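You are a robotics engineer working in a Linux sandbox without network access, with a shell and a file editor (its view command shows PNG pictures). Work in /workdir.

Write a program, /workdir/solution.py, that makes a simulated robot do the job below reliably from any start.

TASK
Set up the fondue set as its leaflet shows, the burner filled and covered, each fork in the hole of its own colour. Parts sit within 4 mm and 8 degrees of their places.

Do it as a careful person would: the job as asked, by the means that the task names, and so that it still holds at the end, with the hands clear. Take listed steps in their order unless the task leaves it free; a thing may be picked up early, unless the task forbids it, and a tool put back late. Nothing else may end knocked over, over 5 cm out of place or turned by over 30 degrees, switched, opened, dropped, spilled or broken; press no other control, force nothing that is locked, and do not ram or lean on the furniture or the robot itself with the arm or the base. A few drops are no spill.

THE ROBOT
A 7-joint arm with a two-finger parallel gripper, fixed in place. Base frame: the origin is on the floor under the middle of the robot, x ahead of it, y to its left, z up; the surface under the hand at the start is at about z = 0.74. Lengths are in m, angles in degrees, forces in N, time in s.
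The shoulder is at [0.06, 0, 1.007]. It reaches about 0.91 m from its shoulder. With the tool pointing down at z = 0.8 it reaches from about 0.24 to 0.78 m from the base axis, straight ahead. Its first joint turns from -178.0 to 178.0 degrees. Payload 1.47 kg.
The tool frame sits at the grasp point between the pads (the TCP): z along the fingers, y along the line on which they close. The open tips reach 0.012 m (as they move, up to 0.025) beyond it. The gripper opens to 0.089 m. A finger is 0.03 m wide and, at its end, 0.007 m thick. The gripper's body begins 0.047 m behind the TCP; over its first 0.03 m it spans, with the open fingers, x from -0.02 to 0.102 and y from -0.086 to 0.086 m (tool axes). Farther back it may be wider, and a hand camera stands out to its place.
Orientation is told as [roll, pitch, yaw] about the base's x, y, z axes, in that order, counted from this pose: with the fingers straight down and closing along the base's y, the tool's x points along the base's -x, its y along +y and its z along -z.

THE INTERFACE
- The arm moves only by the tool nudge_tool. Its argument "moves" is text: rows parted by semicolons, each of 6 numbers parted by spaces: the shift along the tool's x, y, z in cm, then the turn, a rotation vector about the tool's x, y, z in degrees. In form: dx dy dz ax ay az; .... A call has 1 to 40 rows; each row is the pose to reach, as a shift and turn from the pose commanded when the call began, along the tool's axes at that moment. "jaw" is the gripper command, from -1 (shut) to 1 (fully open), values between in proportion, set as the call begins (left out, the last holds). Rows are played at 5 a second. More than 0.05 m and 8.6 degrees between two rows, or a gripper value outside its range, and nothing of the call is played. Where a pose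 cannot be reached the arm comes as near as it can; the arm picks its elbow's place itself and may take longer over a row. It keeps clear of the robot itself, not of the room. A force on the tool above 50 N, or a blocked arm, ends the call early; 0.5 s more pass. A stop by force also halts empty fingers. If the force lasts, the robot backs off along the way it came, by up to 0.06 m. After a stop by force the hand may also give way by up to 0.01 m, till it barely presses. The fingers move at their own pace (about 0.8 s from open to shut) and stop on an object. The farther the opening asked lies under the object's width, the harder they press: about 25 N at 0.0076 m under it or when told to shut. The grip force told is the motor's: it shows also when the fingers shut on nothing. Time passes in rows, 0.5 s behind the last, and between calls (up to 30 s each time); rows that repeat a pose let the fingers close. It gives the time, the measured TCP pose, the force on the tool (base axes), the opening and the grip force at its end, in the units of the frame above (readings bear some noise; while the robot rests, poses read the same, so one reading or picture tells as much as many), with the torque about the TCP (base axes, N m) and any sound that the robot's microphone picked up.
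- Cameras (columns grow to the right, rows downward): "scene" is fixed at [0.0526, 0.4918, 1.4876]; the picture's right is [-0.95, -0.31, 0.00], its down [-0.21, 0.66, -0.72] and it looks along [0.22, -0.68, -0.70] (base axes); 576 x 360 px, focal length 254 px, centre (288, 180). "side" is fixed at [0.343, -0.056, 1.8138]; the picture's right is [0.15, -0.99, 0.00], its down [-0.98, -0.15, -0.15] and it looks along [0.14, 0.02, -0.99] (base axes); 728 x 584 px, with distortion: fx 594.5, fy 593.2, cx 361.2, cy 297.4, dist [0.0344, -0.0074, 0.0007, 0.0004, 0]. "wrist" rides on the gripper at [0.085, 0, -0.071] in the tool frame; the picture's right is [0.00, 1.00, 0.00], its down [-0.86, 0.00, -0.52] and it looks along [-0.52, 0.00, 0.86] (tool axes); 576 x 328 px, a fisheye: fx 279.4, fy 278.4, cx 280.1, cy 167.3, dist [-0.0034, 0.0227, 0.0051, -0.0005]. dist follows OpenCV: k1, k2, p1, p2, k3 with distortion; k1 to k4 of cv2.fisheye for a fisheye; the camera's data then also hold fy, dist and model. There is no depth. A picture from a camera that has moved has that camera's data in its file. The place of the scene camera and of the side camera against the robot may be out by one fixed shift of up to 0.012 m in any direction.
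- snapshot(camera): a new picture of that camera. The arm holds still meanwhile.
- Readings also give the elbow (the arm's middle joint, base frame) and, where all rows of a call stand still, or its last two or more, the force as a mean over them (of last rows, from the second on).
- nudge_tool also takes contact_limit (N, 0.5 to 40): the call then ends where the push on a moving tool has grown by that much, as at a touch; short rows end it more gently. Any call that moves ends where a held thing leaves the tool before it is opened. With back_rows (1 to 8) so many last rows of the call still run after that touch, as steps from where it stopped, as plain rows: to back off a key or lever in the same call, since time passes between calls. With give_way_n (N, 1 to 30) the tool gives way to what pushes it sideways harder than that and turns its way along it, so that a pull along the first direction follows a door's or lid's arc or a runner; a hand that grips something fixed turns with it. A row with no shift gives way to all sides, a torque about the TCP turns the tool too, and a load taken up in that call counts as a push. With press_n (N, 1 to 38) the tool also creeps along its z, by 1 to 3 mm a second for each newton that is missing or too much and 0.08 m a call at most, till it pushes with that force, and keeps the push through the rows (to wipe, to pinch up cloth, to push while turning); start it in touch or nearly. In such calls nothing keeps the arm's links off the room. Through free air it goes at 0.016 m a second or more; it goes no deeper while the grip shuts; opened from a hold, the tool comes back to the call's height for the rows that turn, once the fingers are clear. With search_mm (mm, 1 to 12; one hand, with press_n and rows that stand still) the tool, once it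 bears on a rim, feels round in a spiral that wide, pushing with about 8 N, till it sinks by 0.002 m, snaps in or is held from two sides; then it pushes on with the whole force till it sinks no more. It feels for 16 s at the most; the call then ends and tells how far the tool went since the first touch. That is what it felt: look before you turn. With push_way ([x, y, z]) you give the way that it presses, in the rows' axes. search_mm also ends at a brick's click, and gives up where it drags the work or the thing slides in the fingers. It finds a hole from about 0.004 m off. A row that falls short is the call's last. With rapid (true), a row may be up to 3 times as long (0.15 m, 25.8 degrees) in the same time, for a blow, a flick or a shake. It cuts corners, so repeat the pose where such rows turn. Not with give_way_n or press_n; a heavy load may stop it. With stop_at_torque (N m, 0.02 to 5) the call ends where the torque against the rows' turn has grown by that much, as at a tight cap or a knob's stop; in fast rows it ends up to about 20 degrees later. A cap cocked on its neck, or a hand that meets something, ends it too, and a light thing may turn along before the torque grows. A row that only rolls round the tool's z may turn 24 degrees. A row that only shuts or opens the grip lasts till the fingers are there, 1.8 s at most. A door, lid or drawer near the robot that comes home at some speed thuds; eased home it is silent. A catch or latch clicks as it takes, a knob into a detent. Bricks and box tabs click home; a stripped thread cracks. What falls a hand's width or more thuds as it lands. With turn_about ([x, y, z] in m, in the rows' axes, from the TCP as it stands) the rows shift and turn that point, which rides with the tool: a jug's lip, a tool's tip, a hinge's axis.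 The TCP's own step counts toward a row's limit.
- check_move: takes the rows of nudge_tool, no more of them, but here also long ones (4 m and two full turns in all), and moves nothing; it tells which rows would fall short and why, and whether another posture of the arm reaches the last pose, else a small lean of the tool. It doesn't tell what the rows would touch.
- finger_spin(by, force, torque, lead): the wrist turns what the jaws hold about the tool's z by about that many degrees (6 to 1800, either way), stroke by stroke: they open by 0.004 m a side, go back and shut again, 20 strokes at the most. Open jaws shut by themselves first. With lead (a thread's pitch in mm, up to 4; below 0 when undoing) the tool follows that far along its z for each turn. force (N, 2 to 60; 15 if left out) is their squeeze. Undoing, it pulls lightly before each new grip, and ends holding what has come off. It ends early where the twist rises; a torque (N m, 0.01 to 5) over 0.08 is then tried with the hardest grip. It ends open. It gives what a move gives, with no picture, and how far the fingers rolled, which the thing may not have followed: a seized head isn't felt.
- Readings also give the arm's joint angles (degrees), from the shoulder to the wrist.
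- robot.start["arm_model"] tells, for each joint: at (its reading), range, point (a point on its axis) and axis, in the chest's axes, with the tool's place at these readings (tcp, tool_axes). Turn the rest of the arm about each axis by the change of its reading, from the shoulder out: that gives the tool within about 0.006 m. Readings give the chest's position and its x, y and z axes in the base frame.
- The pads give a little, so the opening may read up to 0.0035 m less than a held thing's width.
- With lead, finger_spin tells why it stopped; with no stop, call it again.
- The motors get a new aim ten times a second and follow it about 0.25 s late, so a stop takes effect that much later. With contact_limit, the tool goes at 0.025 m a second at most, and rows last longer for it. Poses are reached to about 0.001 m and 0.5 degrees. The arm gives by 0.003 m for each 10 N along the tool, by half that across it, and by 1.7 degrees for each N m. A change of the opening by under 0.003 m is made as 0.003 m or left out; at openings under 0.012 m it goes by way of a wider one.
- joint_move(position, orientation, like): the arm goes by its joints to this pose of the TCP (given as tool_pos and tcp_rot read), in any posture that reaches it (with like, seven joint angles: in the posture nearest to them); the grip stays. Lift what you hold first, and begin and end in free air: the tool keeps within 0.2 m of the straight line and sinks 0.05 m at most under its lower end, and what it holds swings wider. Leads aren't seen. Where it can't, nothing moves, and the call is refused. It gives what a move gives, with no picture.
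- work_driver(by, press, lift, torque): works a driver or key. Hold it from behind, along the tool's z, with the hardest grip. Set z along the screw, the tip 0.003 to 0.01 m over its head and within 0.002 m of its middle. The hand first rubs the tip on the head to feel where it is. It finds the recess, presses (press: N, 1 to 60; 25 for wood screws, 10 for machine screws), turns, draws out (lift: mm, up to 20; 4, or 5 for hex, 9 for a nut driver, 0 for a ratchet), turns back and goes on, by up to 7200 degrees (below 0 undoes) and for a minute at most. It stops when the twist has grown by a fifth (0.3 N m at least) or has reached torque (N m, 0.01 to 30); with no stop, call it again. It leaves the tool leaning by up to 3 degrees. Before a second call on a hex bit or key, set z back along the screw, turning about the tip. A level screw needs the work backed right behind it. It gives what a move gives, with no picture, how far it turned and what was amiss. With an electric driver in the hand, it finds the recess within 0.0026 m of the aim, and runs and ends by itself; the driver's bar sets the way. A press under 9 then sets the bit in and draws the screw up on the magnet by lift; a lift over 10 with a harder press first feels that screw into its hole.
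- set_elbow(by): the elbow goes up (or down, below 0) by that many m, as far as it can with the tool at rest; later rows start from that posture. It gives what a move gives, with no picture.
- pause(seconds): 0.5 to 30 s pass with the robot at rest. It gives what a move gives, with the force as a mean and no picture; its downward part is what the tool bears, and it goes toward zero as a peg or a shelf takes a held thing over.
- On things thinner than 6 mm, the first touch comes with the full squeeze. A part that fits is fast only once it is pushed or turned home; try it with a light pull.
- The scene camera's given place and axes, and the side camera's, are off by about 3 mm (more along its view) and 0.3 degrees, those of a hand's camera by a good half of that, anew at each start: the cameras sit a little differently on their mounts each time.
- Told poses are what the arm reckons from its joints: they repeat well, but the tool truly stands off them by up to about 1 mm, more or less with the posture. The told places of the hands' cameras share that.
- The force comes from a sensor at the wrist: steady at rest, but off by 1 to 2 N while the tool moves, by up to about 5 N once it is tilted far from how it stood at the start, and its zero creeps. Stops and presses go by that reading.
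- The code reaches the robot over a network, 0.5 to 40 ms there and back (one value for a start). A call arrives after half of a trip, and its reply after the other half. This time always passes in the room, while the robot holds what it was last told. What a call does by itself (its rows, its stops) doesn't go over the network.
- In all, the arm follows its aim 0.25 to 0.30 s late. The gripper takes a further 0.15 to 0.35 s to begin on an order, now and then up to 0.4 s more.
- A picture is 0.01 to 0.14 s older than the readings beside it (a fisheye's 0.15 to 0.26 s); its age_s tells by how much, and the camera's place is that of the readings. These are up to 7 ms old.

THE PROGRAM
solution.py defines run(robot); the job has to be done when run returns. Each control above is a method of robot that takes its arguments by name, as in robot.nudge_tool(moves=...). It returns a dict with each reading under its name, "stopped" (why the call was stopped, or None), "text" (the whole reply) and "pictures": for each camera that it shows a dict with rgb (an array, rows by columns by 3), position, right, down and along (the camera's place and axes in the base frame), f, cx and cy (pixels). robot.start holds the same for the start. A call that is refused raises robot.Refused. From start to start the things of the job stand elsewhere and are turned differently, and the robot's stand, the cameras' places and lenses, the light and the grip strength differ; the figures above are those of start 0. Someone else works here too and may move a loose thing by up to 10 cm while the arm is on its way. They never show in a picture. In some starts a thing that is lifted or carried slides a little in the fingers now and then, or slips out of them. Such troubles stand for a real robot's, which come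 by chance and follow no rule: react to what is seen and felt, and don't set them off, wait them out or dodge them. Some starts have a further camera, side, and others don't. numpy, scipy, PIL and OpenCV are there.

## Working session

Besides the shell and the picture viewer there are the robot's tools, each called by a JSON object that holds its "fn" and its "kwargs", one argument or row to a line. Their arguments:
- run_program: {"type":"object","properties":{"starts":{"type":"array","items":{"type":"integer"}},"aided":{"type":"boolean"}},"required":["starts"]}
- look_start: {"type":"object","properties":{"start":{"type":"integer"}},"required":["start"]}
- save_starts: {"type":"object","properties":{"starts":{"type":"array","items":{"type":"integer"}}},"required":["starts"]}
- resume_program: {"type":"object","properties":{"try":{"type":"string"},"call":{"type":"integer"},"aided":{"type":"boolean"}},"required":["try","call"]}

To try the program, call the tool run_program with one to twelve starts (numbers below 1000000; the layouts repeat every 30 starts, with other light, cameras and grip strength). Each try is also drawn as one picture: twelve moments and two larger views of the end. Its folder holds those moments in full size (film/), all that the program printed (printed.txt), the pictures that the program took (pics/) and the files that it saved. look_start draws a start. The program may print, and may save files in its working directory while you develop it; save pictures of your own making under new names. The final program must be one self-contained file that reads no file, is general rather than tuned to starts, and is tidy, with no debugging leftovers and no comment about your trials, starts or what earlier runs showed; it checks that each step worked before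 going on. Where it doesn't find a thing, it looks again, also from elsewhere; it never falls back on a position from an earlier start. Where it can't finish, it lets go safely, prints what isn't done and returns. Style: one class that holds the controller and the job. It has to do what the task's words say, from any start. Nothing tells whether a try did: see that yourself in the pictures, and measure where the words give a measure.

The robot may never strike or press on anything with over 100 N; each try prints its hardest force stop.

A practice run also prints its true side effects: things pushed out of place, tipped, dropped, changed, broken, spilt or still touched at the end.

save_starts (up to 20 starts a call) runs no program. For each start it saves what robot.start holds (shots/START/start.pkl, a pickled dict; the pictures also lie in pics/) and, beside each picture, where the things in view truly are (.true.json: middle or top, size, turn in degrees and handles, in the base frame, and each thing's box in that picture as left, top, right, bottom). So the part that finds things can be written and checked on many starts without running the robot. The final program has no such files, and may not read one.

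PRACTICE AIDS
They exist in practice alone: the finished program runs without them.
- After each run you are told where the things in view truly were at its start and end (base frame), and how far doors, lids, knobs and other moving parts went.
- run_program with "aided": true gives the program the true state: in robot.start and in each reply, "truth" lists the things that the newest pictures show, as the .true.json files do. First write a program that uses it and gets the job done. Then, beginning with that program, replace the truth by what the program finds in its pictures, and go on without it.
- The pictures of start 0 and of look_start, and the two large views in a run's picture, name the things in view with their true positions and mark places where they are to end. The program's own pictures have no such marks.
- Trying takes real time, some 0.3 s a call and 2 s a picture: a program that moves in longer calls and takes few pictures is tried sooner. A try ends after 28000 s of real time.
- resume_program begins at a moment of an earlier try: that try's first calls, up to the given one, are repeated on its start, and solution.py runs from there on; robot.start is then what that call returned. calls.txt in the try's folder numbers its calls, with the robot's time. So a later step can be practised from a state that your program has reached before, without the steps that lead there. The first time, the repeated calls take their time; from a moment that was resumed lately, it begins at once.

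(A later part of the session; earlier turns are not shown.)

View /workdir/v/m.png

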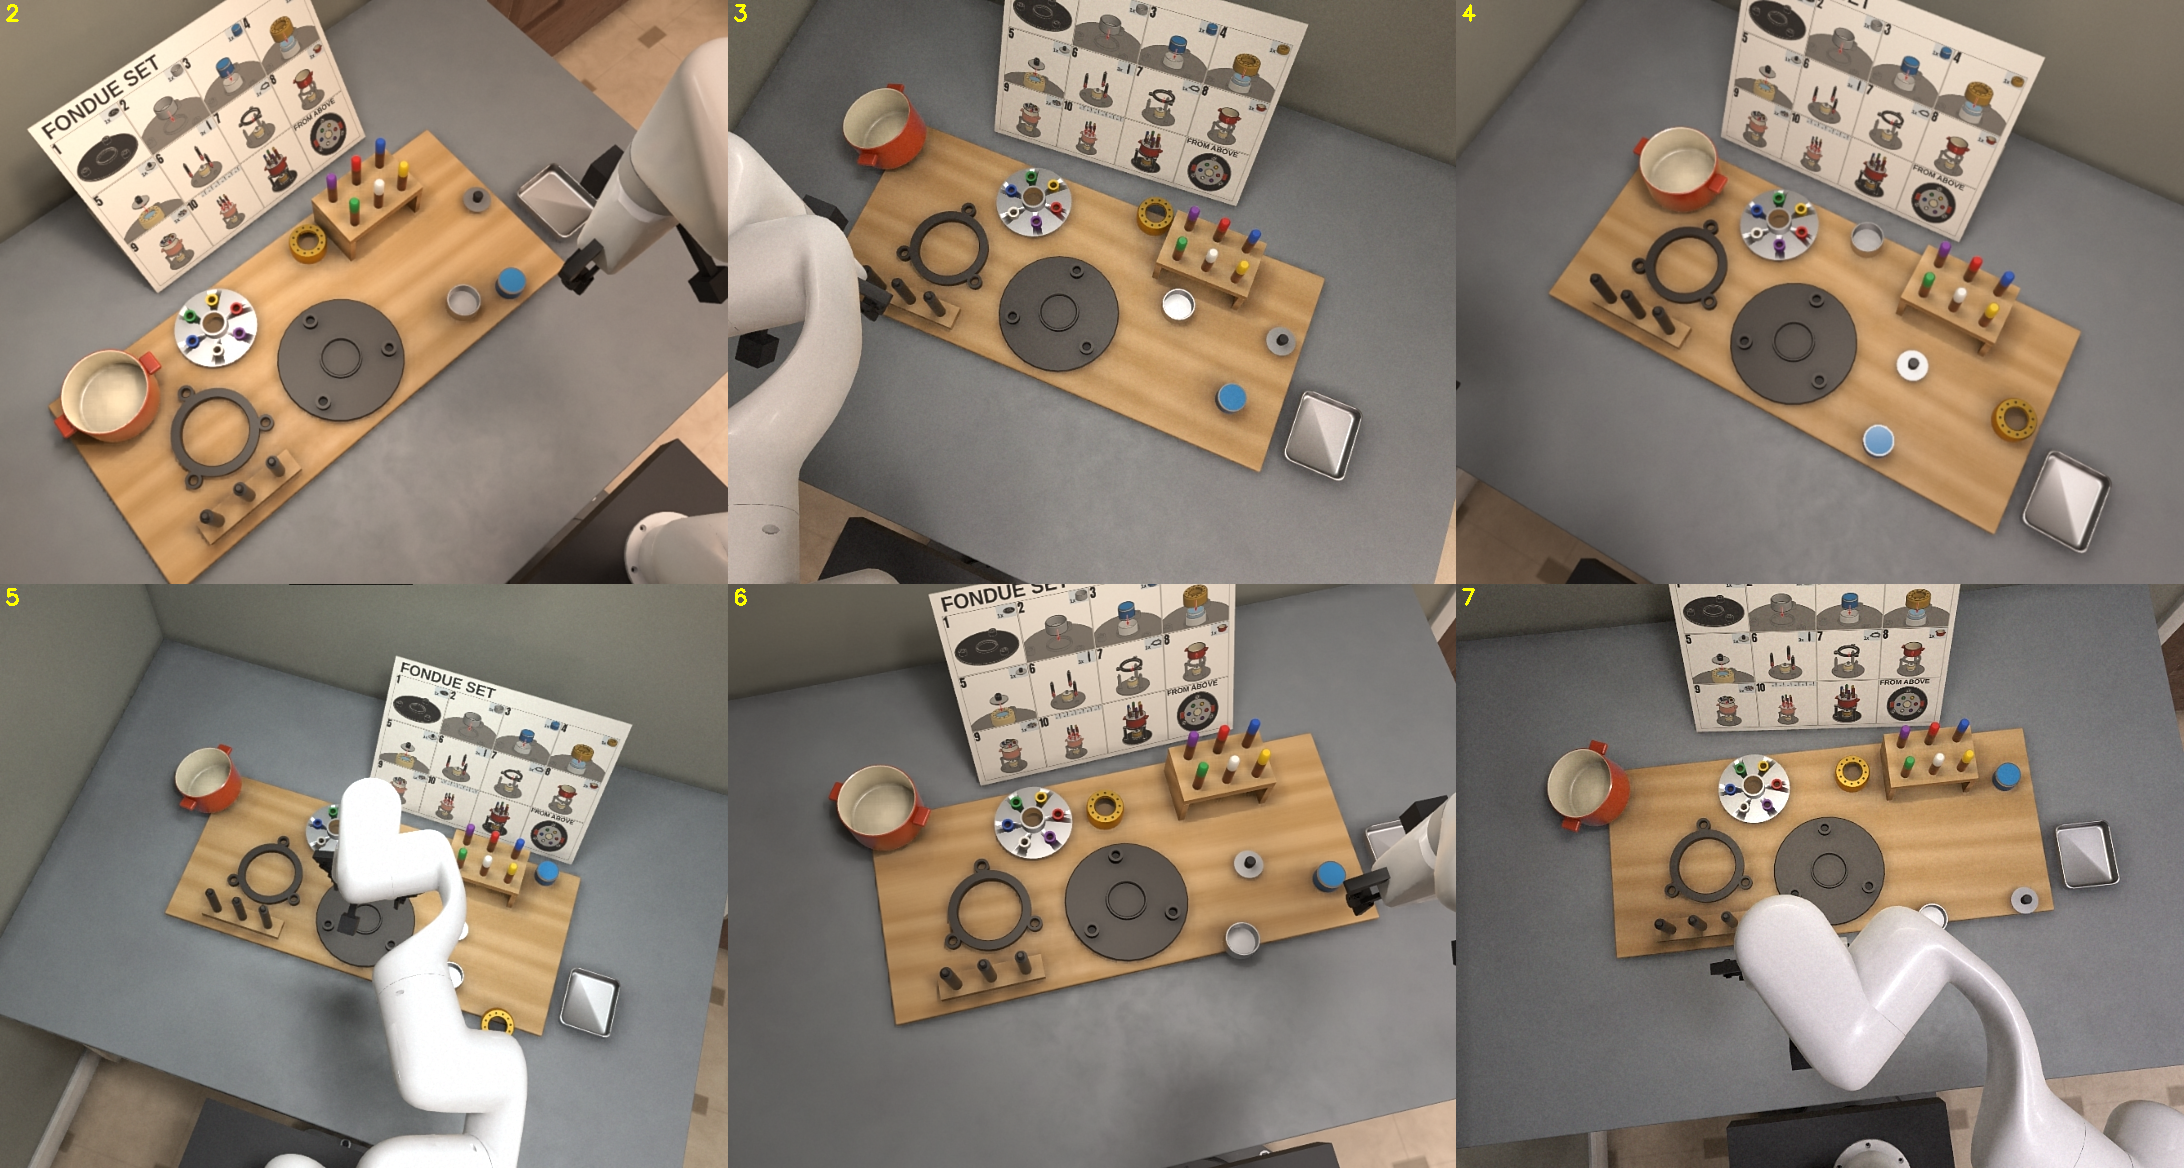

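```bash
cd /workdir; cat > base.py <<'E'
import numpy as np, cv2, pickle, os, time
from scipy.spatial.transform import Rotation as Rot
DOWN=np.diag([-1.,1,-1])
def rpy2R(r): return Rot.from_euler('xyz',r,degrees=True).as_matrix()@DOWN
def R2rpy(R): return Rot.from_matrix(R@DOWN).as_euler('xyz',degrees=True)
def ori(yaw=0,pitch=0,roll=0): return rpy2R([roll,pitch,yaw])
class Arm:
    def __init__(s,robot):
        s.r=robot; s.take(robot.start); s.n=0
    def take(s,o):
        s.o=o; s.p=np.array(o['tool_pos'],float); s.R=rpy2R(o['tcp_rot']); return o
    def rows(s,p,R,step=0.04,ang=8.0):
        d=s.R.T@(np.array(p)-s.p); w=Rot.from_matrix(s.R.T@R).as_rotvec(degrees=True)
        n=int(max(1,np.ceil(np.linalg.norm(d)/step),np.ceil(np.linalg.norm(w)/ang)))
        return [np.r_[d*100*k/n,w*k/n] for k in range(1,n+1)]
    def play(s,rows,**kw):
        return s.take(s.r.nudge_tool(moves='; '.join(' '.join('%.4f'%v for v in r) for r in rows),**kw))
    def go(s,p,R=None,step=0.04,ang=8.0,hold=0,**kw):
        R=s.R if R is None else R
        rows=s.rows(p,R,step,ang); rows+= [rows[-1]]*hold
        if len(rows)>40:
            s.play(rows[:40],**kw); return s.go(p,R,step,ang,hold,**kw)
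        o=s.play(rows,**kw)
        print('go',np.round(p,4),'->',o['tool_pos'],o['tcp_rot'],'F',o['ft_force'],'w',o['width'],o['stopped'] or '')
        return o
    def jaw(s,w,n=4):
        o=s.play([np.zeros(6)]*n,jaw=float(np.clip(w/0.0445-1,-1,1)))
        print('jaw',w,'->',o['width'],o['grasp_force'],'F',o['ft_force'],'T',o['wrist_torque']); return o
    def snap(s,cam='wrist',name=None):
        o=s.take(s.r.snapshot(camera=cam)); pic=o['pictures'][cam]
        return pic
E
cat > solution.py <<'E'
import sys,os
print(os.getcwd(), __file__ if '__file__' in globals() else None)
sys.path.insert(0,'/workdir')
from base import *
def run(robot):
    print([m for m in dir(robot) if not m.startswith('_')])
    a=Arm(robot)
    t=time.time()
    o=a.go([0.55,0.15,1.08],ori(0)); print(o['text']); print(o.keys(), o['pictures'].keys(), time.time()-t)
    t=time.time();a.snap();print(a.o['text'],time.time()-t)
    for y in (0.25,0.15,0.05):
        a.go([0.74,y,1.03],ori(0,-20)); a.snap()
        a.go([0.76,y,0.93],ori(0,-20)); a.snap()
        a.go([0.74,y,1.03],ori(0,-20))
E
```

```text
(no output)
```

```bash
cd /workdir; cat > geo.py <<'E'
import numpy as np, cv2, json, pickle
def load(p):
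    d=json.load(open(p.replace('.png','.json')))
    for k in ('position','right','down','along','dist'):
        if k in d: d[k]=np.array(d[k],float)
    d['rgb']=cv2.imread(p)[:,:,::-1].copy(); return d
def project(c,P):
    P=np.asarray(P,float)-c['position']
    x,y,z=P@c['right'],P@c['down'],P@c['along']
    m=c.get('model')
    if m=='fisheye':
        r=np.hypot(x,y)+1e-12; t=np.arctan2(r,z); k=c['dist']; t2=t*t
        s=t*(1+t2*(k[0]+t2*(k[1]+t2*(k[2]+t2*k[3]))))/r; u,v=x*s,y*s
    else:
        u,v=x/z,y/z
        if m:
            k1,k2,p1,p2,k3=c['dist']; r2=u*u+v*v; g=1+r2*(k1+r2*(k2+r2*k3))
            u,v=u*g+2*p1*u*v+p2*(r2+2*u*u),v*g+p1*(r2+2*v*v)+2*p2*u*v
    return np.stack([c['cx']+c['f']*u,c['cy']+c.get('fy',c['f'])*v],-1)
def ray(c,uv):
    uv=np.asarray(uv,float); u=(uv[...,0]-c['cx'])/c['f']; v=(uv[...,1]-c['cy'])/c.get('fy',c['f'])
    m=c.get('model')
    if m=='fisheye':
        r=np.hypot(u,v)+1e-12; t=r.copy(); k=c['dist']
        for _ in range(10):
            t2=t*t; t=r/(1+t2*(k[0]+t2*(k[1]+t2*(k[2]+t2*k[3]))))
        d=np.stack([u/r*np.sin(t),v/r*np.sin(t),np.cos(t)],-1)
    else:
        x,y=u,v
        if m:
            k1,k2,p1,p2,k3=c['dist']
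            for _ in range(8):
                r2=x*x+y*y; g=1+r2*(k1+r2*(k2+r2*k3))
                x,y=(u-2*p1*x*y-p2*(r2+2*x*x))/g,(v-p1*(r2+2*y*y)-2*p2*x*y)/g
        d=np.stack([x,y,np.ones_like(x)],-1); d/=np.linalg.norm(d,axis=-1,keepdims=True)
    return d@np.array([c['right'],c['down'],c['along']])
def onplane(c,uv,z):
    d=ray(c,uv); return c['position']+d*((z-c['position'][2])/d[...,2])[...,None]
def tri(obs):
    A=np.zeros((3,3));b=np.zeros(3)
    for c,uv in obs:
        d=ray(c,uv); M=np.eye(3)-np.outer(d,d); A+=M; b+=M@c['position']
    return np.linalg.solve(A,b)
def ortho(c,cx,cy,z,half,res=0.0005):
    hx,hy=(half,half) if np.isscalar(half) else half
    X,Y=np.meshgrid(cx+np.arange(hx,-hx,-res),cy+np.arange(hy,-hy,-res),indexing='ij')
    uv=project(c,np.stack([X,Y,np.full_like(X,z)],-1)).astype(np.float32)
    return cv2.remap(c['rgb'],uv[...,0],uv[...,1],cv2.INTER_CUBIC)
E
python3 -c "
from geo import *
c=load('shots/2/pics/000_side.png')
for uv in [(158,292),(365,140),(48,405),(429,130),(563,263),(178,588)]:
    print(onplane(c,uv,0.74),onplane(c,uv,0.752))
print(c['position'])
s=load('shots/2/pics/000_scene.png'); cv2.imwrite('v/c.png',cv2.resize(s['rgb'][:,:,::-1],None,fx=2,fy=2))
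"
```

```text
[0.80616662 0.29643625 0.74      ] [0.80015146 0.29668003 0.752     ]
[ 0.81213964 -0.11769985  0.74      ] [ 0.80605297 -0.11249834  0.752     ]
[0.76179083 0.51239398 0.74      ] [0.7563069  0.51005247 0.752     ]
[ 0.75870856 -0.21157482  0.74      ] [ 0.75326153 -0.20524951  0.752     ]
[ 0.44649857 -0.20728358  0.74      ] [ 0.44478909 -0.20100963  0.752     ]
[0.44449333 0.50851393 0.74      ] [0.44280786 0.50621887 0.752     ]
[0.3037 0.3168 1.7424]
```

View /workdir/v/c.png

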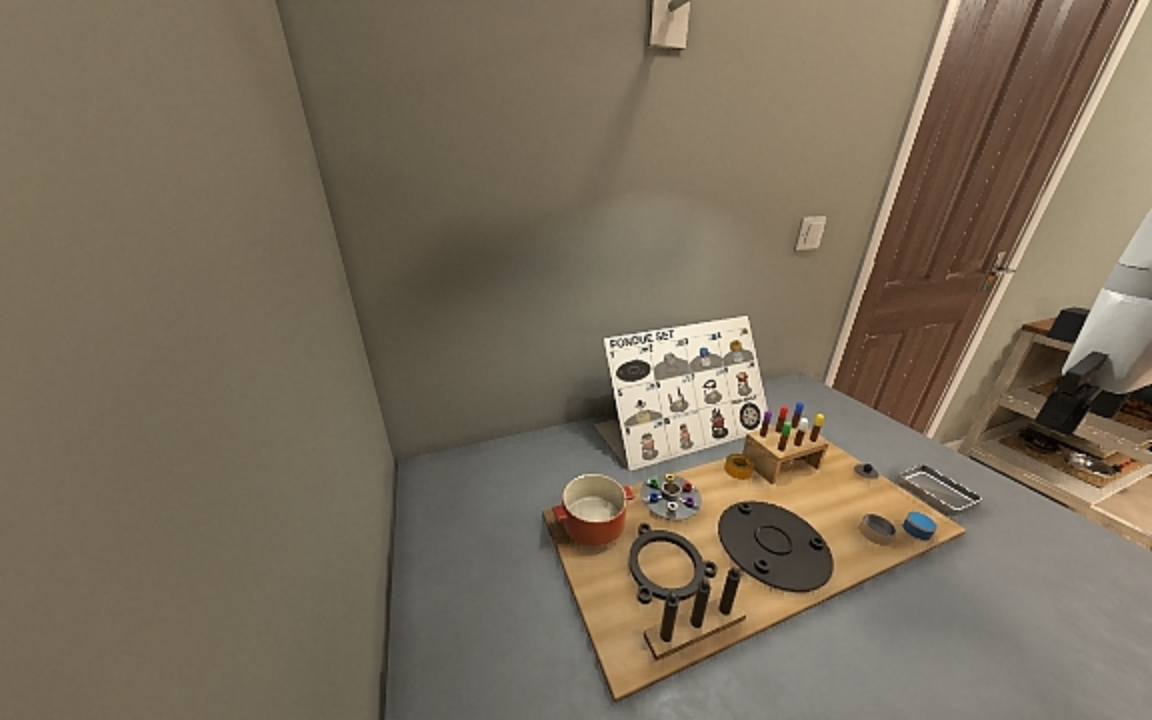

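```bash
cd /workdir; python3 -c "
from geo import *
c=load('shots/2/pics/000_side.png');s=load('shots/2/pics/000_scene.png')
print(tri([(c,(28,130)),(s,(301.5,168))]), tri([(c,(158,292)),(s,(315,234))]))
"
cat > solution.py <<'E'
import sys,os
print(os.getcwd(), __file__ if '__file__' in globals() else None)
sys.path.insert(0,'/workdir')
from base import *
def run(robot):
    print([m for m in dir(robot) if not m.startswith('_')])
    a=Arm(robot)
    t=time.time()
    o=a.go([0.55,0.15,1.08],ori(0)); print(o['text']); print(o.keys(), o['pictures'].keys(), time.time()-t)
    t=time.time();a.snap();print(a.o['text'],time.time()-t)
    for y in (0.2,0.09,-0.02):
        a.go([0.80,y,1.0],ori(0,-30)); a.snap()
        a.go([0.78,y,0.94],ori(0,-20)); a.snap()
        a.go([0.76,y,1.0],ori(0,-20))
E
```

```text
[0.95507938 0.30416112 1.00288554] [0.80632472 0.29801825 0.74489716]
```

{"fn": "run_program", "kwargs": {
  "starts": [2]
}}

```text
start 2: the program crashed; ended at 2 s after 2 calls; force stops 0; side effects: none; picture: runs/004_start2/film.png
truly, at the start (base frame, m): burner cup middle [0.499, -0.031, 0.764], turned -124.0 degrees; fuel gel insert middle [0.475, -0.104, 0.767], turned -105.0 degrees; brass burner collar middle [0.721, 0.084, 0.764], turned -170.0 degrees; snuffer middle [0.613, -0.168, 0.764], turned 115.0 degrees; iron leg middle [0.48, 0.425, 0.805], turned -90.0 degrees; iron leg middle [0.48, 0.375, 0.805], turned -90.0 degrees; iron leg middle [0.48, 0.325, 0.805], turned -90.0 degrees; iron pot ring middle [0.59, 0.36, 0.758], turned -90.0 degrees; fondue pot middle [0.702, 0.438, 0.785], turned -90.0 degrees; fork ring middle [0.704, 0.27, 0.765], turned -90.0 degrees; red fondue fork middle [0.73, -0.02, 0.821],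 turned -90.0 degrees; yellow fondue fork middle [0.68, -0.065, 0.821], turned -90.0 degrees; green fondue fork middle [0.68, 0.025, 0.821], turned -90.0 degrees; blue fondue fork middle [0.73, -0.065, 0.821], turned -90.0 degrees; white fondue fork middle [0.68, -0.02, 0.821], turned -90.0 degrees; purple fondue fork middle [0.73, 0.025, 0.821], turned -90.0 degrees
truly, at the end (base frame, m): burner cup middle [0.499, -0.031, 0.764], turned -124.0 degrees; fuel gel insert middle [0.475, -0.104, 0.767], turned -105.0 degrees; brass burner collar middle [0.721, 0.084, 0.764], turned -170.0 degrees; snuffer middle [0.613, -0.168, 0.764], turned 115.0 degrees; iron leg middle [0.48, 0.425, 0.805], turned -90.0 degrees; iron leg middle [0.48, 0.375, 0.805], turned -90.0 degrees; iron leg middle [0.48, 0.325, 0.805], turned -90.0 degrees; iron pot ring middle [0.59, 0.36, 0.758], turned -90.0 degrees; fondue pot middle [0.702, 0.438, 0.785], turned -90.0 degrees; fork ring middle [0.704, 0.27, 0.765], turned -90.0 degrees; red fondue fork middle [0.73, -0.02, 0.821], turned -90.0 degrees; yellow fondue fork middle [0.68, -0.065, 0.821], turned -90.0 degrees; green fondue fork middle [0.68, 0.025, 0.821], turned -90.0 degrees; blue fondue fork middle [0.73, -0.065, 0.821], turned -90.0 degrees; white fondue fork middle [0.68, -0.02, 0.821], turned -90.0 degrees; purple fondue fork middle [0.73, 0.025, 0.821], turned -90.0 degrees
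/workdir/runs/004_start2 solution.py
['Refused', 'start']
go [0.55 0.15 1.08] -> [0.5506, 0.1508, 1.0798] [0.0, 0.2, 0.1] F [0.3, 0.8, -0.6] w 0.0889 
t: 2.1
tool_pos: [0.5506, 0.1508, 1.0798]
tcp_rot: [0.0, 0.2, 0.1]
ft_force: [0.3, 0.8, -0.6]
wrist_torque: [-0.09, 0.05, 0.0]
width: 0.0889
grasp_force: 0.0
joint angles: [-97.4, -30.9, 92.2, 88.1, 30.9, 90.8, 175.3]
elbow: [0.1322, 0.144, 1.257]
joints allow a turn about the tool's z of: [20.0, -360.0]
chest position: [0.0002, 0.0001, 1.007]
chest axes: [[1.0, 0.0, 0.0], [0.0, 1.0, -0.0001], [0.0, 0.0001, 1.0]]
dict_keys(['stopped', 'text', 't', 'tool_pos', 'tcp_rot', 'ft_force', 'wrist_torque', 'width', 'grasp_force', 'joint angles', 'elbow', "joints allow a turn about the tool's z of", 'chest position', 'chest axes', 'pictures']) dict_keys([]) 0.9519083499908447
Traceback (most recent call last):
  File "solution.py", line 10, in run
    t=time.time();a.snap();print(a.o['text'],time.time()-t)
                  ~~~~~~^^
  File "/workdir/base.py", line 30, in snap
    o=s.take(s.r.snapshot(camera=cam)); pic=o['pictures'][cam]
  File "/workdir/base.py", line 11, in take
    s.o=o; s.p=np.array(o['tool_pos'],float); s.R=rpy2R(o['tcp_rot']); return o
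                        ~^^^^^^^^^^^^
KeyError: 'tool_pos'
```

```bash
cd /workdir; sed -i "s/o=s.take(s.r.snapshot(camera=cam)); pic/o=s.r.snapshot(camera=cam); s.so=o; pic/" base.py; sed -i "s/print(a.o\['text'\],time/print(a.so['text'],a.so.keys(),time/" solution.py
```

```text
(no output)
```

{"fn": "run_program", "kwargs": {
  "starts": [2]
}}

```text
start 2: the program ran to its end; ended at 12 s after 17 calls; force stops 0; side effects: none; picture: runs/005_start2/film.png
truly, at the start (base frame, m): burner cup middle [0.499, -0.031, 0.764], turned -124.0 degrees; fuel gel insert middle [0.475, -0.104, 0.767], turned -105.0 degrees; brass burner collar middle [0.721, 0.084, 0.764], turned -170.0 degrees; snuffer middle [0.613, -0.168, 0.764], turned 115.0 degrees; iron leg middle [0.48, 0.425, 0.805], turned -90.0 degrees; iron leg middle [0.48, 0.375, 0.805], turned -90.0 degrees; iron leg middle [0.48, 0.325, 0.805], turned -90.0 degrees; iron pot ring middle [0.59, 0.36, 0.758], turned -90.0 degrees; fondue pot middle [0.702, 0.438, 0.785], turned -90.0 degrees; fork ring middle [0.704, 0.27, 0.765], turned -90.0 degrees; red fondue fork middle [0.73, -0.02, 0.821], turned -90.0 degrees; yellow fondue fork middle [0.68, -0.065, 0.821], turned -90.0 degrees; green fondue fork middle [0.68, 0.025, 0.821], turned -90.0 degrees; blue fondue fork middle [0.73, -0.065, 0.821], turned -90.0 degrees; white fondue fork middle [0.68, -0.02, 0.821], turned -90.0 degrees; purple fondue fork middle [0.73, 0.025, 0.821], turned -90.0 degrees
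truly, at the end (base frame, m): burner cup middle [0.499, -0.031, 0.764], turned -124.0 degrees; fuel gel insert middle [0.475, -0.104, 0.767], turned -105.0 degrees; brass burner collar middle [0.721, 0.084, 0.764], turned -170.0 degrees; snuffer middle [0.613, -0.168, 0.764], turned 115.0 degrees; iron leg middle [0.48, 0.425, 0.805], turned -90.0 degrees; iron leg middle [0.48, 0.375, 0.805], turned -90.0 degrees; iron leg middle [0.48, 0.325, 0.805], turned -90.0 degrees; iron pot ring middle [0.59, 0.36, 0.758], turned -90.0 degrees; fondue pot middle [0.702, 0.438, 0.785], turned -90.0 degrees; fork ring middle [0.704, 0.27, 0.765], turned -90.0 degrees; red fondue fork middle [0.73, -0.02, 0.821], turned -90.0 degrees; yellow fondue fork middle [0.68, -0.065, 0.821], turned -90.0 degrees; green fondue fork middle [0.68, 0.025, 0.821], turned -90.0 degrees; blue fondue fork middle [0.73, -0.065, 0.821], turned -90.0 degrees; white fondue fork middle [0.68, -0.02, 0.821], turned -90.0 degrees; purple fondue fork middle [0.73, 0.025, 0.821], turned -90.0 degrees
/workdir/runs/005_start2 solution.py
['Refused', 'start']
go [0.55 0.15 1.08] -> [0.5506, 0.1508, 1.0798] [0.0, 0.2, 0.1] F [0.3, 0.8, -0.6] w 0.0889 
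t: 2.1
tool_pos: [0.5506, 0.1508, 1.0798]
tcp_rot: [0.0, 0.2, 0.1]
ft_force: [0.3, 0.8, -0.6]
wrist_torque: [-0.09, 0.05, 0.0]
width: 0.0889
grasp_force: 0.0
joint angles: [-97.4, -30.9, 92.2, 88.1, 30.9, 90.8, 175.3]
elbow: [0.1322, 0.144, 1.257]
joints allow a turn about the tool's z of: [20.0, -360.0]
chest position: [0.0002, 0.0001, 1.007]
chest axes: [[1.0, 0.0, 0.0], [0.0, 1.0, -0.0001], [0.0, 0.0001, 1.0]]
dict_keys(['stopped', 'text', 't', 'tool_pos', 'tcp_rot', 'ft_force', 'wrist_torque', 'width', 'grasp_force', 'joint angles', 'elbow', "joints allow a turn about the tool's z of", 'chest position', 'chest axes', 'pictures']) dict_keys([]) 1.037008285522461
taken dict_keys(['stopped', 'text', 'taken', 'pictures']) 0.6825215816497803
go [0.8 0.2 1. ] -> [0.7999, 0.1979, 1.0007] [0.0, -30.0, -0.3] F [0.9, -0.1, -0.2] w 0.0889 
go [0.78 0.2  0.94] -> [0.7802, 0.2, 0.9402] [0.2, -20.1, 0.1] F [0.8, 0.4, -0.4] w 0.0889 
go [0.76 0.2  1.  ] -> [0.7598, 0.2006, 0.9996] [-0.2, -20.0, -0.2] F [0.6, 0.2, -0.7] w 0.0889 
go [0.8  0.09 1.  ] -> [0.8007, 0.0899, 1.0003] [0.0, -30.0, 0.6] F [1.3, 0.0, -1.0] w 0.0889 
go [0.78 0.09 0.94] -> [0.7798, 0.09, 0.9398] [-0.3, -20.4, -0.1] F [1.3, 0.2, -0.3] w 0.0889 
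go [0.76 0.09 1.  ] -> [0.7595, 0.0902, 0.9996] [0.2, -19.6, -0.2] F [0.6, 0.2, -0.7] w 0.0889 
go [ 0.8  -0.02  1.  ] -> [0.8013, -0.0198, 1.0009] [0.3, -30.0, 0.0] F [0.8, 0.0, -0.5] w 0.0889 
go [ 0.78 -0.02  0.94] -> [0.7796, -0.021, 0.9392] [-0.4, -20.3, 0.0] F [0.7, 0.0, -0.5] w 0.0889 
go [ 0.76 -0.02  1.  ] -> [0.76, -0.019, 1.0002] [0.3, -19.8, -0.2] F [0.8, 0.3, -0.3] w 0.0889
```

```bash
cd /workdir; ls runs/005_start2 runs/005_start2/pics; cat runs/005_start2/calls.txt | cut -c1-150 | head -5; cat > leaf.py <<'E'
from geo import *
import glob
A=np.array([0.955,0.304,1.003]);B=np.array([0.806,0.298,0.745]); U=np.array([0.006,-0.42,0])
fs=sorted(glob.glob('runs/005_start2/pics/*wrist.png'))
s,t=np.meshgrid(np.linspace(-0.02,1.02,1800),np.linspace(-0.02,1.02,1300))
P=A+s[...,None]*U+t[...,None]*(B-A)
best=np.full(s.shape,1e9);out=np.zeros(s.shape+(3,),np.uint8)
for f in fs[-6:]:
    c=load(f); uv=project(c,P).astype(np.float32)
    im=cv2.remap(c['rgb'],uv[...,0],uv[...,1],cv2.INTER_CUBIC)
    d=np.linalg.norm(P-c['position'],axis=-1)
    ok=(uv[...,0]>0)&(uv[...,0]<575)&(uv[...,1]>0)&(uv[...,1]<327)&~((uv[...,1]>200)&((uv[...,0]<195)|(uv[...,0]>372)))
    d[~ok]=1e9; m=d<best; out[m]=im[m]; best[m]=d[m]
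cv2.imwrite('v/c.png',out[:,:,::-1])
E
python3 leaf.py
```

```text
runs/005_start2:
calls.txt
film
film.png
pics
printed.txt
solution.py

runs/005_start2/pics:
000_scene.json
000_scene.png
000_side.json
000_side.png
000_wrist.json
000_wrist.png
002_wrist.json
002_wrist.png
004_wrist.json
004_wrist.png
007_wrist.json
007_wrist.png
010_wrist.json
010_wrist.png
012_wrist.json
012_wrist.png
016_wrist.json
016_wrist.png
018_wrist.json
018_wrist.png
1 2.1 s nudge_tool
2 2.1 s snapshot
3 4.1 s nudge_tool
4 4.1 s snapshot
5 5.2 s nudge_tool
```

View /workdir/v/c.png

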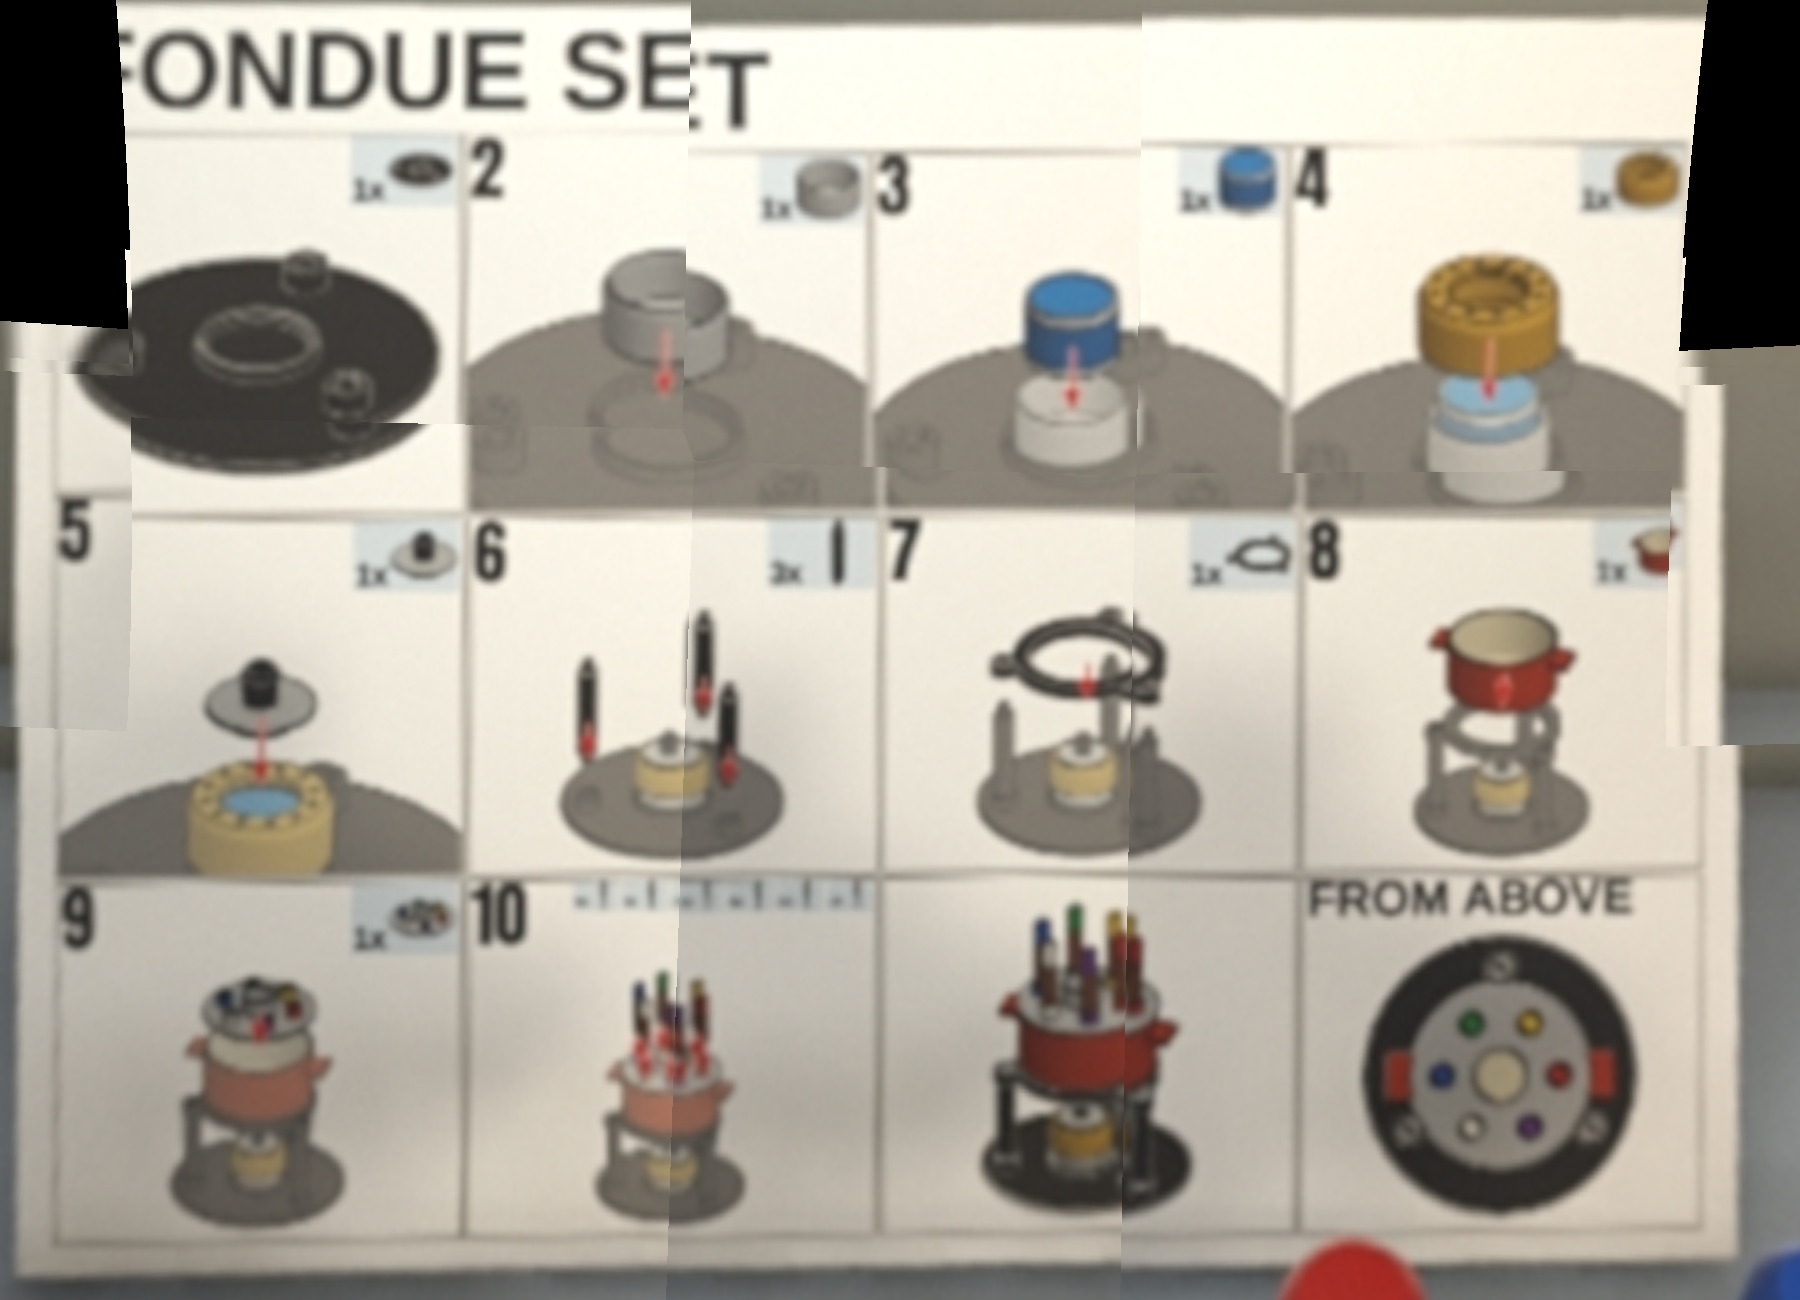

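```bash
cd /workdir; cat > solution.py <<'E'
import sys,os
sys.path.insert(0,'/workdir')
from base import *
a0=None
def run(robot):
    a=Arm(robot)
    def look(p,yaw=0,pitch=0,safe=0.95):
        if np.linalg.norm(a.p[:2]-np.array(p[:2]))>0.03:
            if a.p[2]<safe-0.01: a.go([a.p[0],a.p[1],safe])
            a.go([p[0],p[1],safe],ori(yaw,pitch))
        a.go(p,ori(yaw,pitch),hold=2); a.snap()
    look([0.499,-0.031,0.79]); 
    look([0.475,-0.104,0.79]); 
    look([0.613,-0.168,0.79]);
    look([0.721,0.084,0.80]);
    look([0.70,-0.02,0.91]);
    look([0.56,0.20,0.85]);
    look([0.56,0.20,0.79]);
    look([0.704,0.27,0.80]);
    look([0.702,0.438,0.85]);
    look([0.59,0.36,0.88]);
    look([0.48,0.375,0.88]);
    look([0.42,0.375,0.80],0,-20,);
    look([0.40,0.20,0.80],0,-35,);
    look([0.42,-0.05,0.79],0,-35,);
    look([0.62,-0.02,0.80],0,-35,);
    look([0.63,0.20,0.80],40,-35,);
    look([0.56,-0.168,0.79],0,-35,);
    a.jaw(0.0); a.snap(); a.jaw(0.02); a.snap()
E
```

```text
(no output)
```

{"fn": "run_program", "kwargs": {
  "starts": [2]
}}

```text
start 2: the program ran to its end; ended at 73 s after 68 calls; force stops 1, the hardest at 50 N; side effects: none; picture: runs/006_start2/film.png
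truly, at the start (base frame, m): burner cup middle [0.499, -0.031, 0.764], turned -124.0 degrees; fuel gel insert middle [0.475, -0.104, 0.767], turned -105.0 degrees; brass burner collar middle [0.721, 0.084, 0.764], turned -170.0 degrees; snuffer middle [0.613, -0.168, 0.764], turned 115.0 degrees; iron leg middle [0.48, 0.425, 0.805], turned -90.0 degrees; iron leg middle [0.48, 0.375, 0.805], turned -90.0 degrees; iron leg middle [0.48, 0.325, 0.805], turned -90.0 degrees; iron pot ring middle [0.59, 0.36, 0.758], turned -90.0 degrees; fondue pot middle [0.702, 0.438, 0.785], turned -90.0 degrees; fork ring middle [0.704, 0.27, 0.765], turned -90.0 degrees; red fondue fork middle [0.73, -0.02, 0.821], turned -90.0 degrees; yellow fondue fork middle [0.68, -0.065, 0.821], turned -90.0 degrees; green fondue fork middle [0.68, 0.025, 0.821], turned -90.0 degrees; blue fondue fork middle [0.73, -0.065, 0.821], turned -90.0 degrees; white fondue fork middle [0.68, -0.02, 0.821], turned -90.0 degrees; purple fondue fork middle [0.73, 0.025, 0.821], turned -90.0 degrees
truly, at the end (base frame, m): burner cup middle [0.499, -0.031, 0.764], turned -124.0 degrees; fuel gel insert middle [0.475, -0.104, 0.767], turned -105.0 degrees; brass burner collar middle [0.721, 0.084, 0.764], turned -170.0 degrees; snuffer middle [0.613, -0.168, 0.764], turned 115.0 degrees; iron leg middle [0.48, 0.425, 0.805], turned -90.0 degrees; iron leg middle [0.48, 0.375, 0.805], turned -90.0 degrees; iron leg middle [0.48, 0.325, 0.805], turned -90.0 degrees; iron pot ring middle [0.59, 0.36, 0.758], turned -90.0 degrees; fondue pot middle [0.702, 0.438, 0.785], turned -90.0 degrees; fork ring middle [0.704, 0.27, 0.765], turned -90.0 degrees; red fondue fork middle [0.73, -0.02, 0.821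], turned -90.0 degrees; yellow fondue fork middle [0.68, -0.065, 0.821], turned -90.0 degrees; green fondue fork middle [0.68, 0.025, 0.821], turned -90.0 degrees; blue fondue fork middle [0.73, -0.065, 0.821], turned -90.0 degrees; white fondue fork middle [0.68, -0.02, 0.821], turned -90.0 degrees; purple fondue fork middle [0.73, 0.025, 0.821], turned -89.0 degrees
0889 
go [0.702 0.438 0.85 ] -> [0.6729, 0.2581, 0.9227] [-0.1, -0.1, 0.6] F [0.3, 0.4, -0.1] w 0.0889 
go [0.6729 0.2581 0.95  ] -> [0.6715, 0.2589, 0.9289] [-0.1, -0.2, 1.1] F [0.0, 0.4, -0.2] w 0.0889 
go [0.59 0.36 0.95] -> [0.6668, 0.2643, 0.9299] [-0.1, -0.2, 1.1] F [0.5, 0.2, -0.1] w 0.0889 
go [0.59 0.36 0.88] -> [0.659, 0.2737, 0.9255] [0.0, -0.2, 1.4] F [-0.2, 0.8, 0.0] w 0.0889 
go [0.659  0.2737 0.95  ] -> [0.6585, 0.2744, 0.9311] [0.0, -0.2, 1.4] F [0.2, 0.6, -0.7] w 0.0889 
go [0.48  0.375 0.95 ] -> [0.565, 0.3267, 0.9398] [-0.2, -0.5, 1.2] F [-0.1, 0.2, -0.2] w 0.0889 
go [0.48  0.375 0.88 ] -> [0.5553, 0.3332, 0.9327] [0.0, 0.0, 1.4] F [0.2, 0.9, -0.2] w 0.0889 
go [0.5553 0.3332 0.95  ] -> [0.5546, 0.3331, 0.9426] [-0.2, -0.1, 2.0] F [0.2, 0.1, -0.2] w 0.0889 
go [0.42  0.375 0.95 ] -> [0.5049, 0.3489, 0.9451] [-0.4, -7.4, 1.1] F [0.3, 0.4, 0.0] w 0.0889 
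go [0.42  0.375 0.8  ] -> [0.4979, 0.3516, 0.9334] [-0.4, -8.1, 1.4] F [0.1, 0.3, -0.3] w 0.0889 
go [0.4979 0.3516 0.95  ] -> [0.4976, 0.3516, 0.9495] [-0.5, -8.2, 1.4] F [0.5, 0.4, -0.2] w 0.0889 
go [0.4  0.2  0.95] -> [0.4123, 0.2183, 0.9504] [-0.1, -31.5, 0.4] F [0.9, 0.0, -0.7] w 0.0889 
go [0.4 0.2 0.8] -> [0.4126, 0.2184, 0.9497] [-0.2, -31.3, 0.4] F [1.0, 0.2, -0.7] w 0.0889 
go [ 0.42 -0.05  0.95] -> [0.4196, -0.0505, 0.9486] [0.2, -35.4, 0.0] F [1.0, -0.4, -0.7] w 0.0889 
go [ 0.42 -0.05  0.79] -> [0.4198, -0.0495, 0.7901] [0.1, -35.0, -0.1] F [1.0, 0.1, -0.7] w 0.0889 
go [ 0.4198 -0.0495  0.95  ] -> [0.4192, -0.0492, 0.9504] [0.1, -35.1, -0.1] F [0.8, 0.5, -0.4] w 0.0889 
go [ 0.62 -0.02  0.95] -> [0.6213, -0.0212, 0.9489] [0.1, -34.9, -0.1] F [1.0, -0.2, -0.5] w 0.0889 
go [ 0.62 -0.02  0.8 ] -> [0.6189, -0.0201, 0.8] [0.0, -35.0, -0.1] F [1.1, 0.3, -0.4] w 0.0889 
go [ 0.6189 -0.0201  0.95  ] -> [0.6191, -0.0193, 0.95] [-0.3, -34.7, 0.1] F [1.2, 0.2, -0.3] w 0.0889 
go [0.63 0.2  0.95] -> [0.6304, 0.2006, 0.95] [-0.2, -35.3, 40.2] F [1.0, 0.8, -0.5] w 0.0889 
go [0.63 0.2  0.8 ] -> [0.6295, 0.199, 0.8004] [0.0, -35.2, 40.0] F [1.2, 0.7, -0.5] w 0.0889 
go [0.6295 0.199  0.95  ] -> [0.6302, 0.1991, 0.9496] [0.1, -34.9, 40.0] F [1.5, 0.8, -0.3] w 0.0889 
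go [ 0.56  -0.168  0.95 ] -> [0.5593, -0.1678, 0.9499] [0.4, -35.0, -0.4] F [1.3, -0.3, -0.4] w 0.0889 
go [ 0.56  -0.168  0.79 ] -> [0.5599, -0.1685, 0.7898] [-0.3, -35.0, 0.0] F [1.1, 0.0, -0.7] w 0.0889 
jaw 0.0 -> 0.0 21.4 F [1.2, 0.0, -0.5] T [0.0, 0.11, 0.01]
jaw 0.02 -> 0.02 0.1 F [1.2, 0.1, -0.6] T [-0.01, 0.11, 0.0]
```

```bash
cd /workdir; head -32 runs/006_start2/printed.txt; cat > mp.py <<'E'
import cv2,numpy as np,sys,glob,os
d=sys.argv[1]; cols=int(sys.argv[2]); k=float(sys.argv[3])
fs=sorted(glob.glob(d+'/pics/*wrist.png'))
if len(sys.argv)>4: fs=fs[int(sys.argv[4]):int(sys.argv[5])]
ims=[]
for f in fs:
    im=cv2.imread(f); im=cv2.resize(im,None,fx=k,fy=k,interpolation=cv2.INTER_CUBIC)
    cv2.putText(im,os.path.basename(f)[:4],(5,20),0,0.7,(0,255,255),2); ims.append(im)
while len(ims)%cols: ims.append(np.zeros_like(ims[0]))
cv2.imwrite('v/m.png',np.vstack([np.hstack(ims[i:i+cols]) for i in range(0,len(ims),cols)]))
E
python3 mp.py runs/006_start2 4 0.85
```

```text
go [ 0.499 -0.031  0.95 ] -> [0.4991, -0.0307, 0.95] [0.0, 0.3, 0.1] F [0.3, 0.2, -0.1] w 0.0889 
go [ 0.499 -0.031  0.79 ] -> [0.4993, -0.0312, 0.7894] [-0.1, -0.1, 0.1] F [0.1, 0.3, 0.0] w 0.0889 
go [ 0.4993 -0.0312  0.95  ] -> [0.4986, -0.0313, 0.9508] [-0.1, -0.3, 0.0] F [0.2, 0.1, -0.1] w 0.0889 
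go [ 0.475 -0.104  0.95 ] -> [0.4756, -0.1049, 0.9498] [0.1, -0.2, 0.1] F [0.4, 0.2, 0.2] w 0.0889 
go [ 0.475 -0.104  0.79 ] -> [0.473, -0.1041, 0.7903] [0.0, 0.0, -0.5] F [-0.2, 0.3, 0.1] w 0.0889 
go [ 0.473  -0.1041  0.95  ] -> [0.4744, -0.1035, 0.9491] [0.0, -0.1, -0.5] F [0.2, 0.4, -0.4] w 0.0889 
go [ 0.613 -0.168  0.95 ] -> [0.6132, -0.1683, 0.9494] [0.0, 0.4, 0.1] F [0.1, 0.1, -0.2] w 0.0889 
go [ 0.613 -0.168  0.79 ] -> [0.6135, -0.1676, 0.7904] [-0.1, 0.1, 0.1] F [0.1, 0.4, 0.0] w 0.0889 
go [ 0.6135 -0.1676  0.95  ] -> [0.6126, -0.1676, 0.9497] [-0.1, 0.1, 0.1] F [0.3, 0.5, -0.6] w 0.0889 
go [0.721 0.084 0.95 ] -> [0.7211, 0.0838, 0.9509] [0.0, 0.0, 0.1] F [0.1, 0.3, -0.1] w 0.0889 
go [0.721 0.084 0.8  ] -> [0.722, 0.0842, 0.8903] [-0.2, -0.2, 0.1] F [0.4, 0.7, 1.9] w 0.0889 stopped in row 4: the force on the tool passed its limit at 50 N (the readings are from after the stop); the commanded pose is now the measured one
go [0.722  0.0842 0.95  ] -> [0.7218, 0.0841, 0.9497] [0.0, -0.2, 0.1] F [-0.1, 0.5, -0.3] w 0.0889 
go [ 0.7  -0.02  0.95] -> [0.7001, -0.0203, 0.9497] [-0.1, 0.3, 0.0] F [-0.1, 0.6, 0.4] w 0.0889 
go [ 0.7  -0.02  0.91] -> [0.7004, -0.0193, 0.9102] [0.2, -0.2, 0.0] F [0.3, 0.1, 0.1] w 0.0889 
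go [ 0.7004 -0.0193  0.95  ] -> [0.7004, -0.019, 0.9499] [0.2, -0.2, 0.1] F [0.2, 0.3, -0.6] w 0.0889 
go [0.56 0.2  0.95] -> [0.5602, 0.2003, 0.9493] [-0.1, -0.1, 0.1] F [0.1, 0.9, -0.2] w 0.0889 
go [0.56 0.2  0.85] -> [0.5596, 0.1989, 0.8499] [-0.1, 0.2, -0.4] F [0.2, 0.2, 0.0] w 0.0889 
go [0.56 0.2  0.79] -> [0.5607, 0.2007, 0.7902] [0.0, 0.0, 0.1] F [-0.1, 0.5, 0.0] w 0.0889 
go [0.5607 0.2007 0.95  ] -> [0.5594, 0.2007, 0.9495] [0.0, 0.1, 0.1] F [0.1, 0.6, -0.1] w 0.0889 
go [0.704 0.27  0.95 ] -> [0.6661, 0.2508, 0.9516] [0.0, -0.1, 0.1] F [0.0, 0.4, -0.3] w 0.0889 
go [0.704 0.27  0.8  ] -> [0.6732, 0.2564, 0.9174] [-0.1, -0.1, 0.5] F [0.4, 0.3, 0.0] w 0.0889 
go [0.6732 0.2564 0.95  ] -> [0.6724, 0.2575, 0.9232] [-0.1, -0.2, 0.6] F [0.1, 0.0, -0.2] w 0.0889 
go [0.702 0.438 0.95 ] -> [0.6724, 0.2574, 0.9234] [-0.1, -0.2, 0.6] F [0.1, 0.2, -0.2] w 0.0889 
go [0.702 0.438 0.85 ] -> [0.6729, 0.2581, 0.9227] [-0.1, -0.1, 0.6] F [0.3, 0.4, -0.1] w 0.0889 
go [0.6729 0.2581 0.95  ] -> [0.6715, 0.2589, 0.9289] [-0.1, -0.2, 1.1] F [0.0, 0.4, -0.2] w 0.0889 
go [0.59 0.36 0.95] -> [0.6668, 0.2643, 0.9299] [-0.1, -0.2, 1.1] F [0.5, 0.2, -0.1] w 0.0889 
go [0.59 0.36 0.88] -> [0.659, 0.2737, 0.9255] [0.0, -0.2, 1.4] F [-0.2, 0.8, 0.0] w 0.0889 
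go [0.659  0.2737 0.95  ] -> [0.6585, 0.2744, 0.9311] [0.0, -0.2, 1.4] F [0.2, 0.6, -0.7] w 0.0889 
go [0.48  0.375 0.95 ] -> [0.565, 0.3267, 0.9398] [-0.2, -0.5, 1.2] F [-0.1, 0.2, -0.2] w 0.0889 
go [0.48  0.375 0.88 ] -> [0.5553, 0.3332, 0.9327] [0.0, 0.0, 1.4] F [0.2, 0.9, -0.2] w 0.0889 
go [0.5553 0.3332 0.95  ] -> [0.5546, 0.3331, 0.9426] [-0.2, -0.1, 2.0] F [0.2, 0.1, -0.2] w 0.0889 
go [0.42  0.375 0.95 ] -> [0.5049, 0.3489, 0.9451] [-0.4, -7.4, 1.1] F [0.3, 0.4, 0.0] w 0.0889 
```

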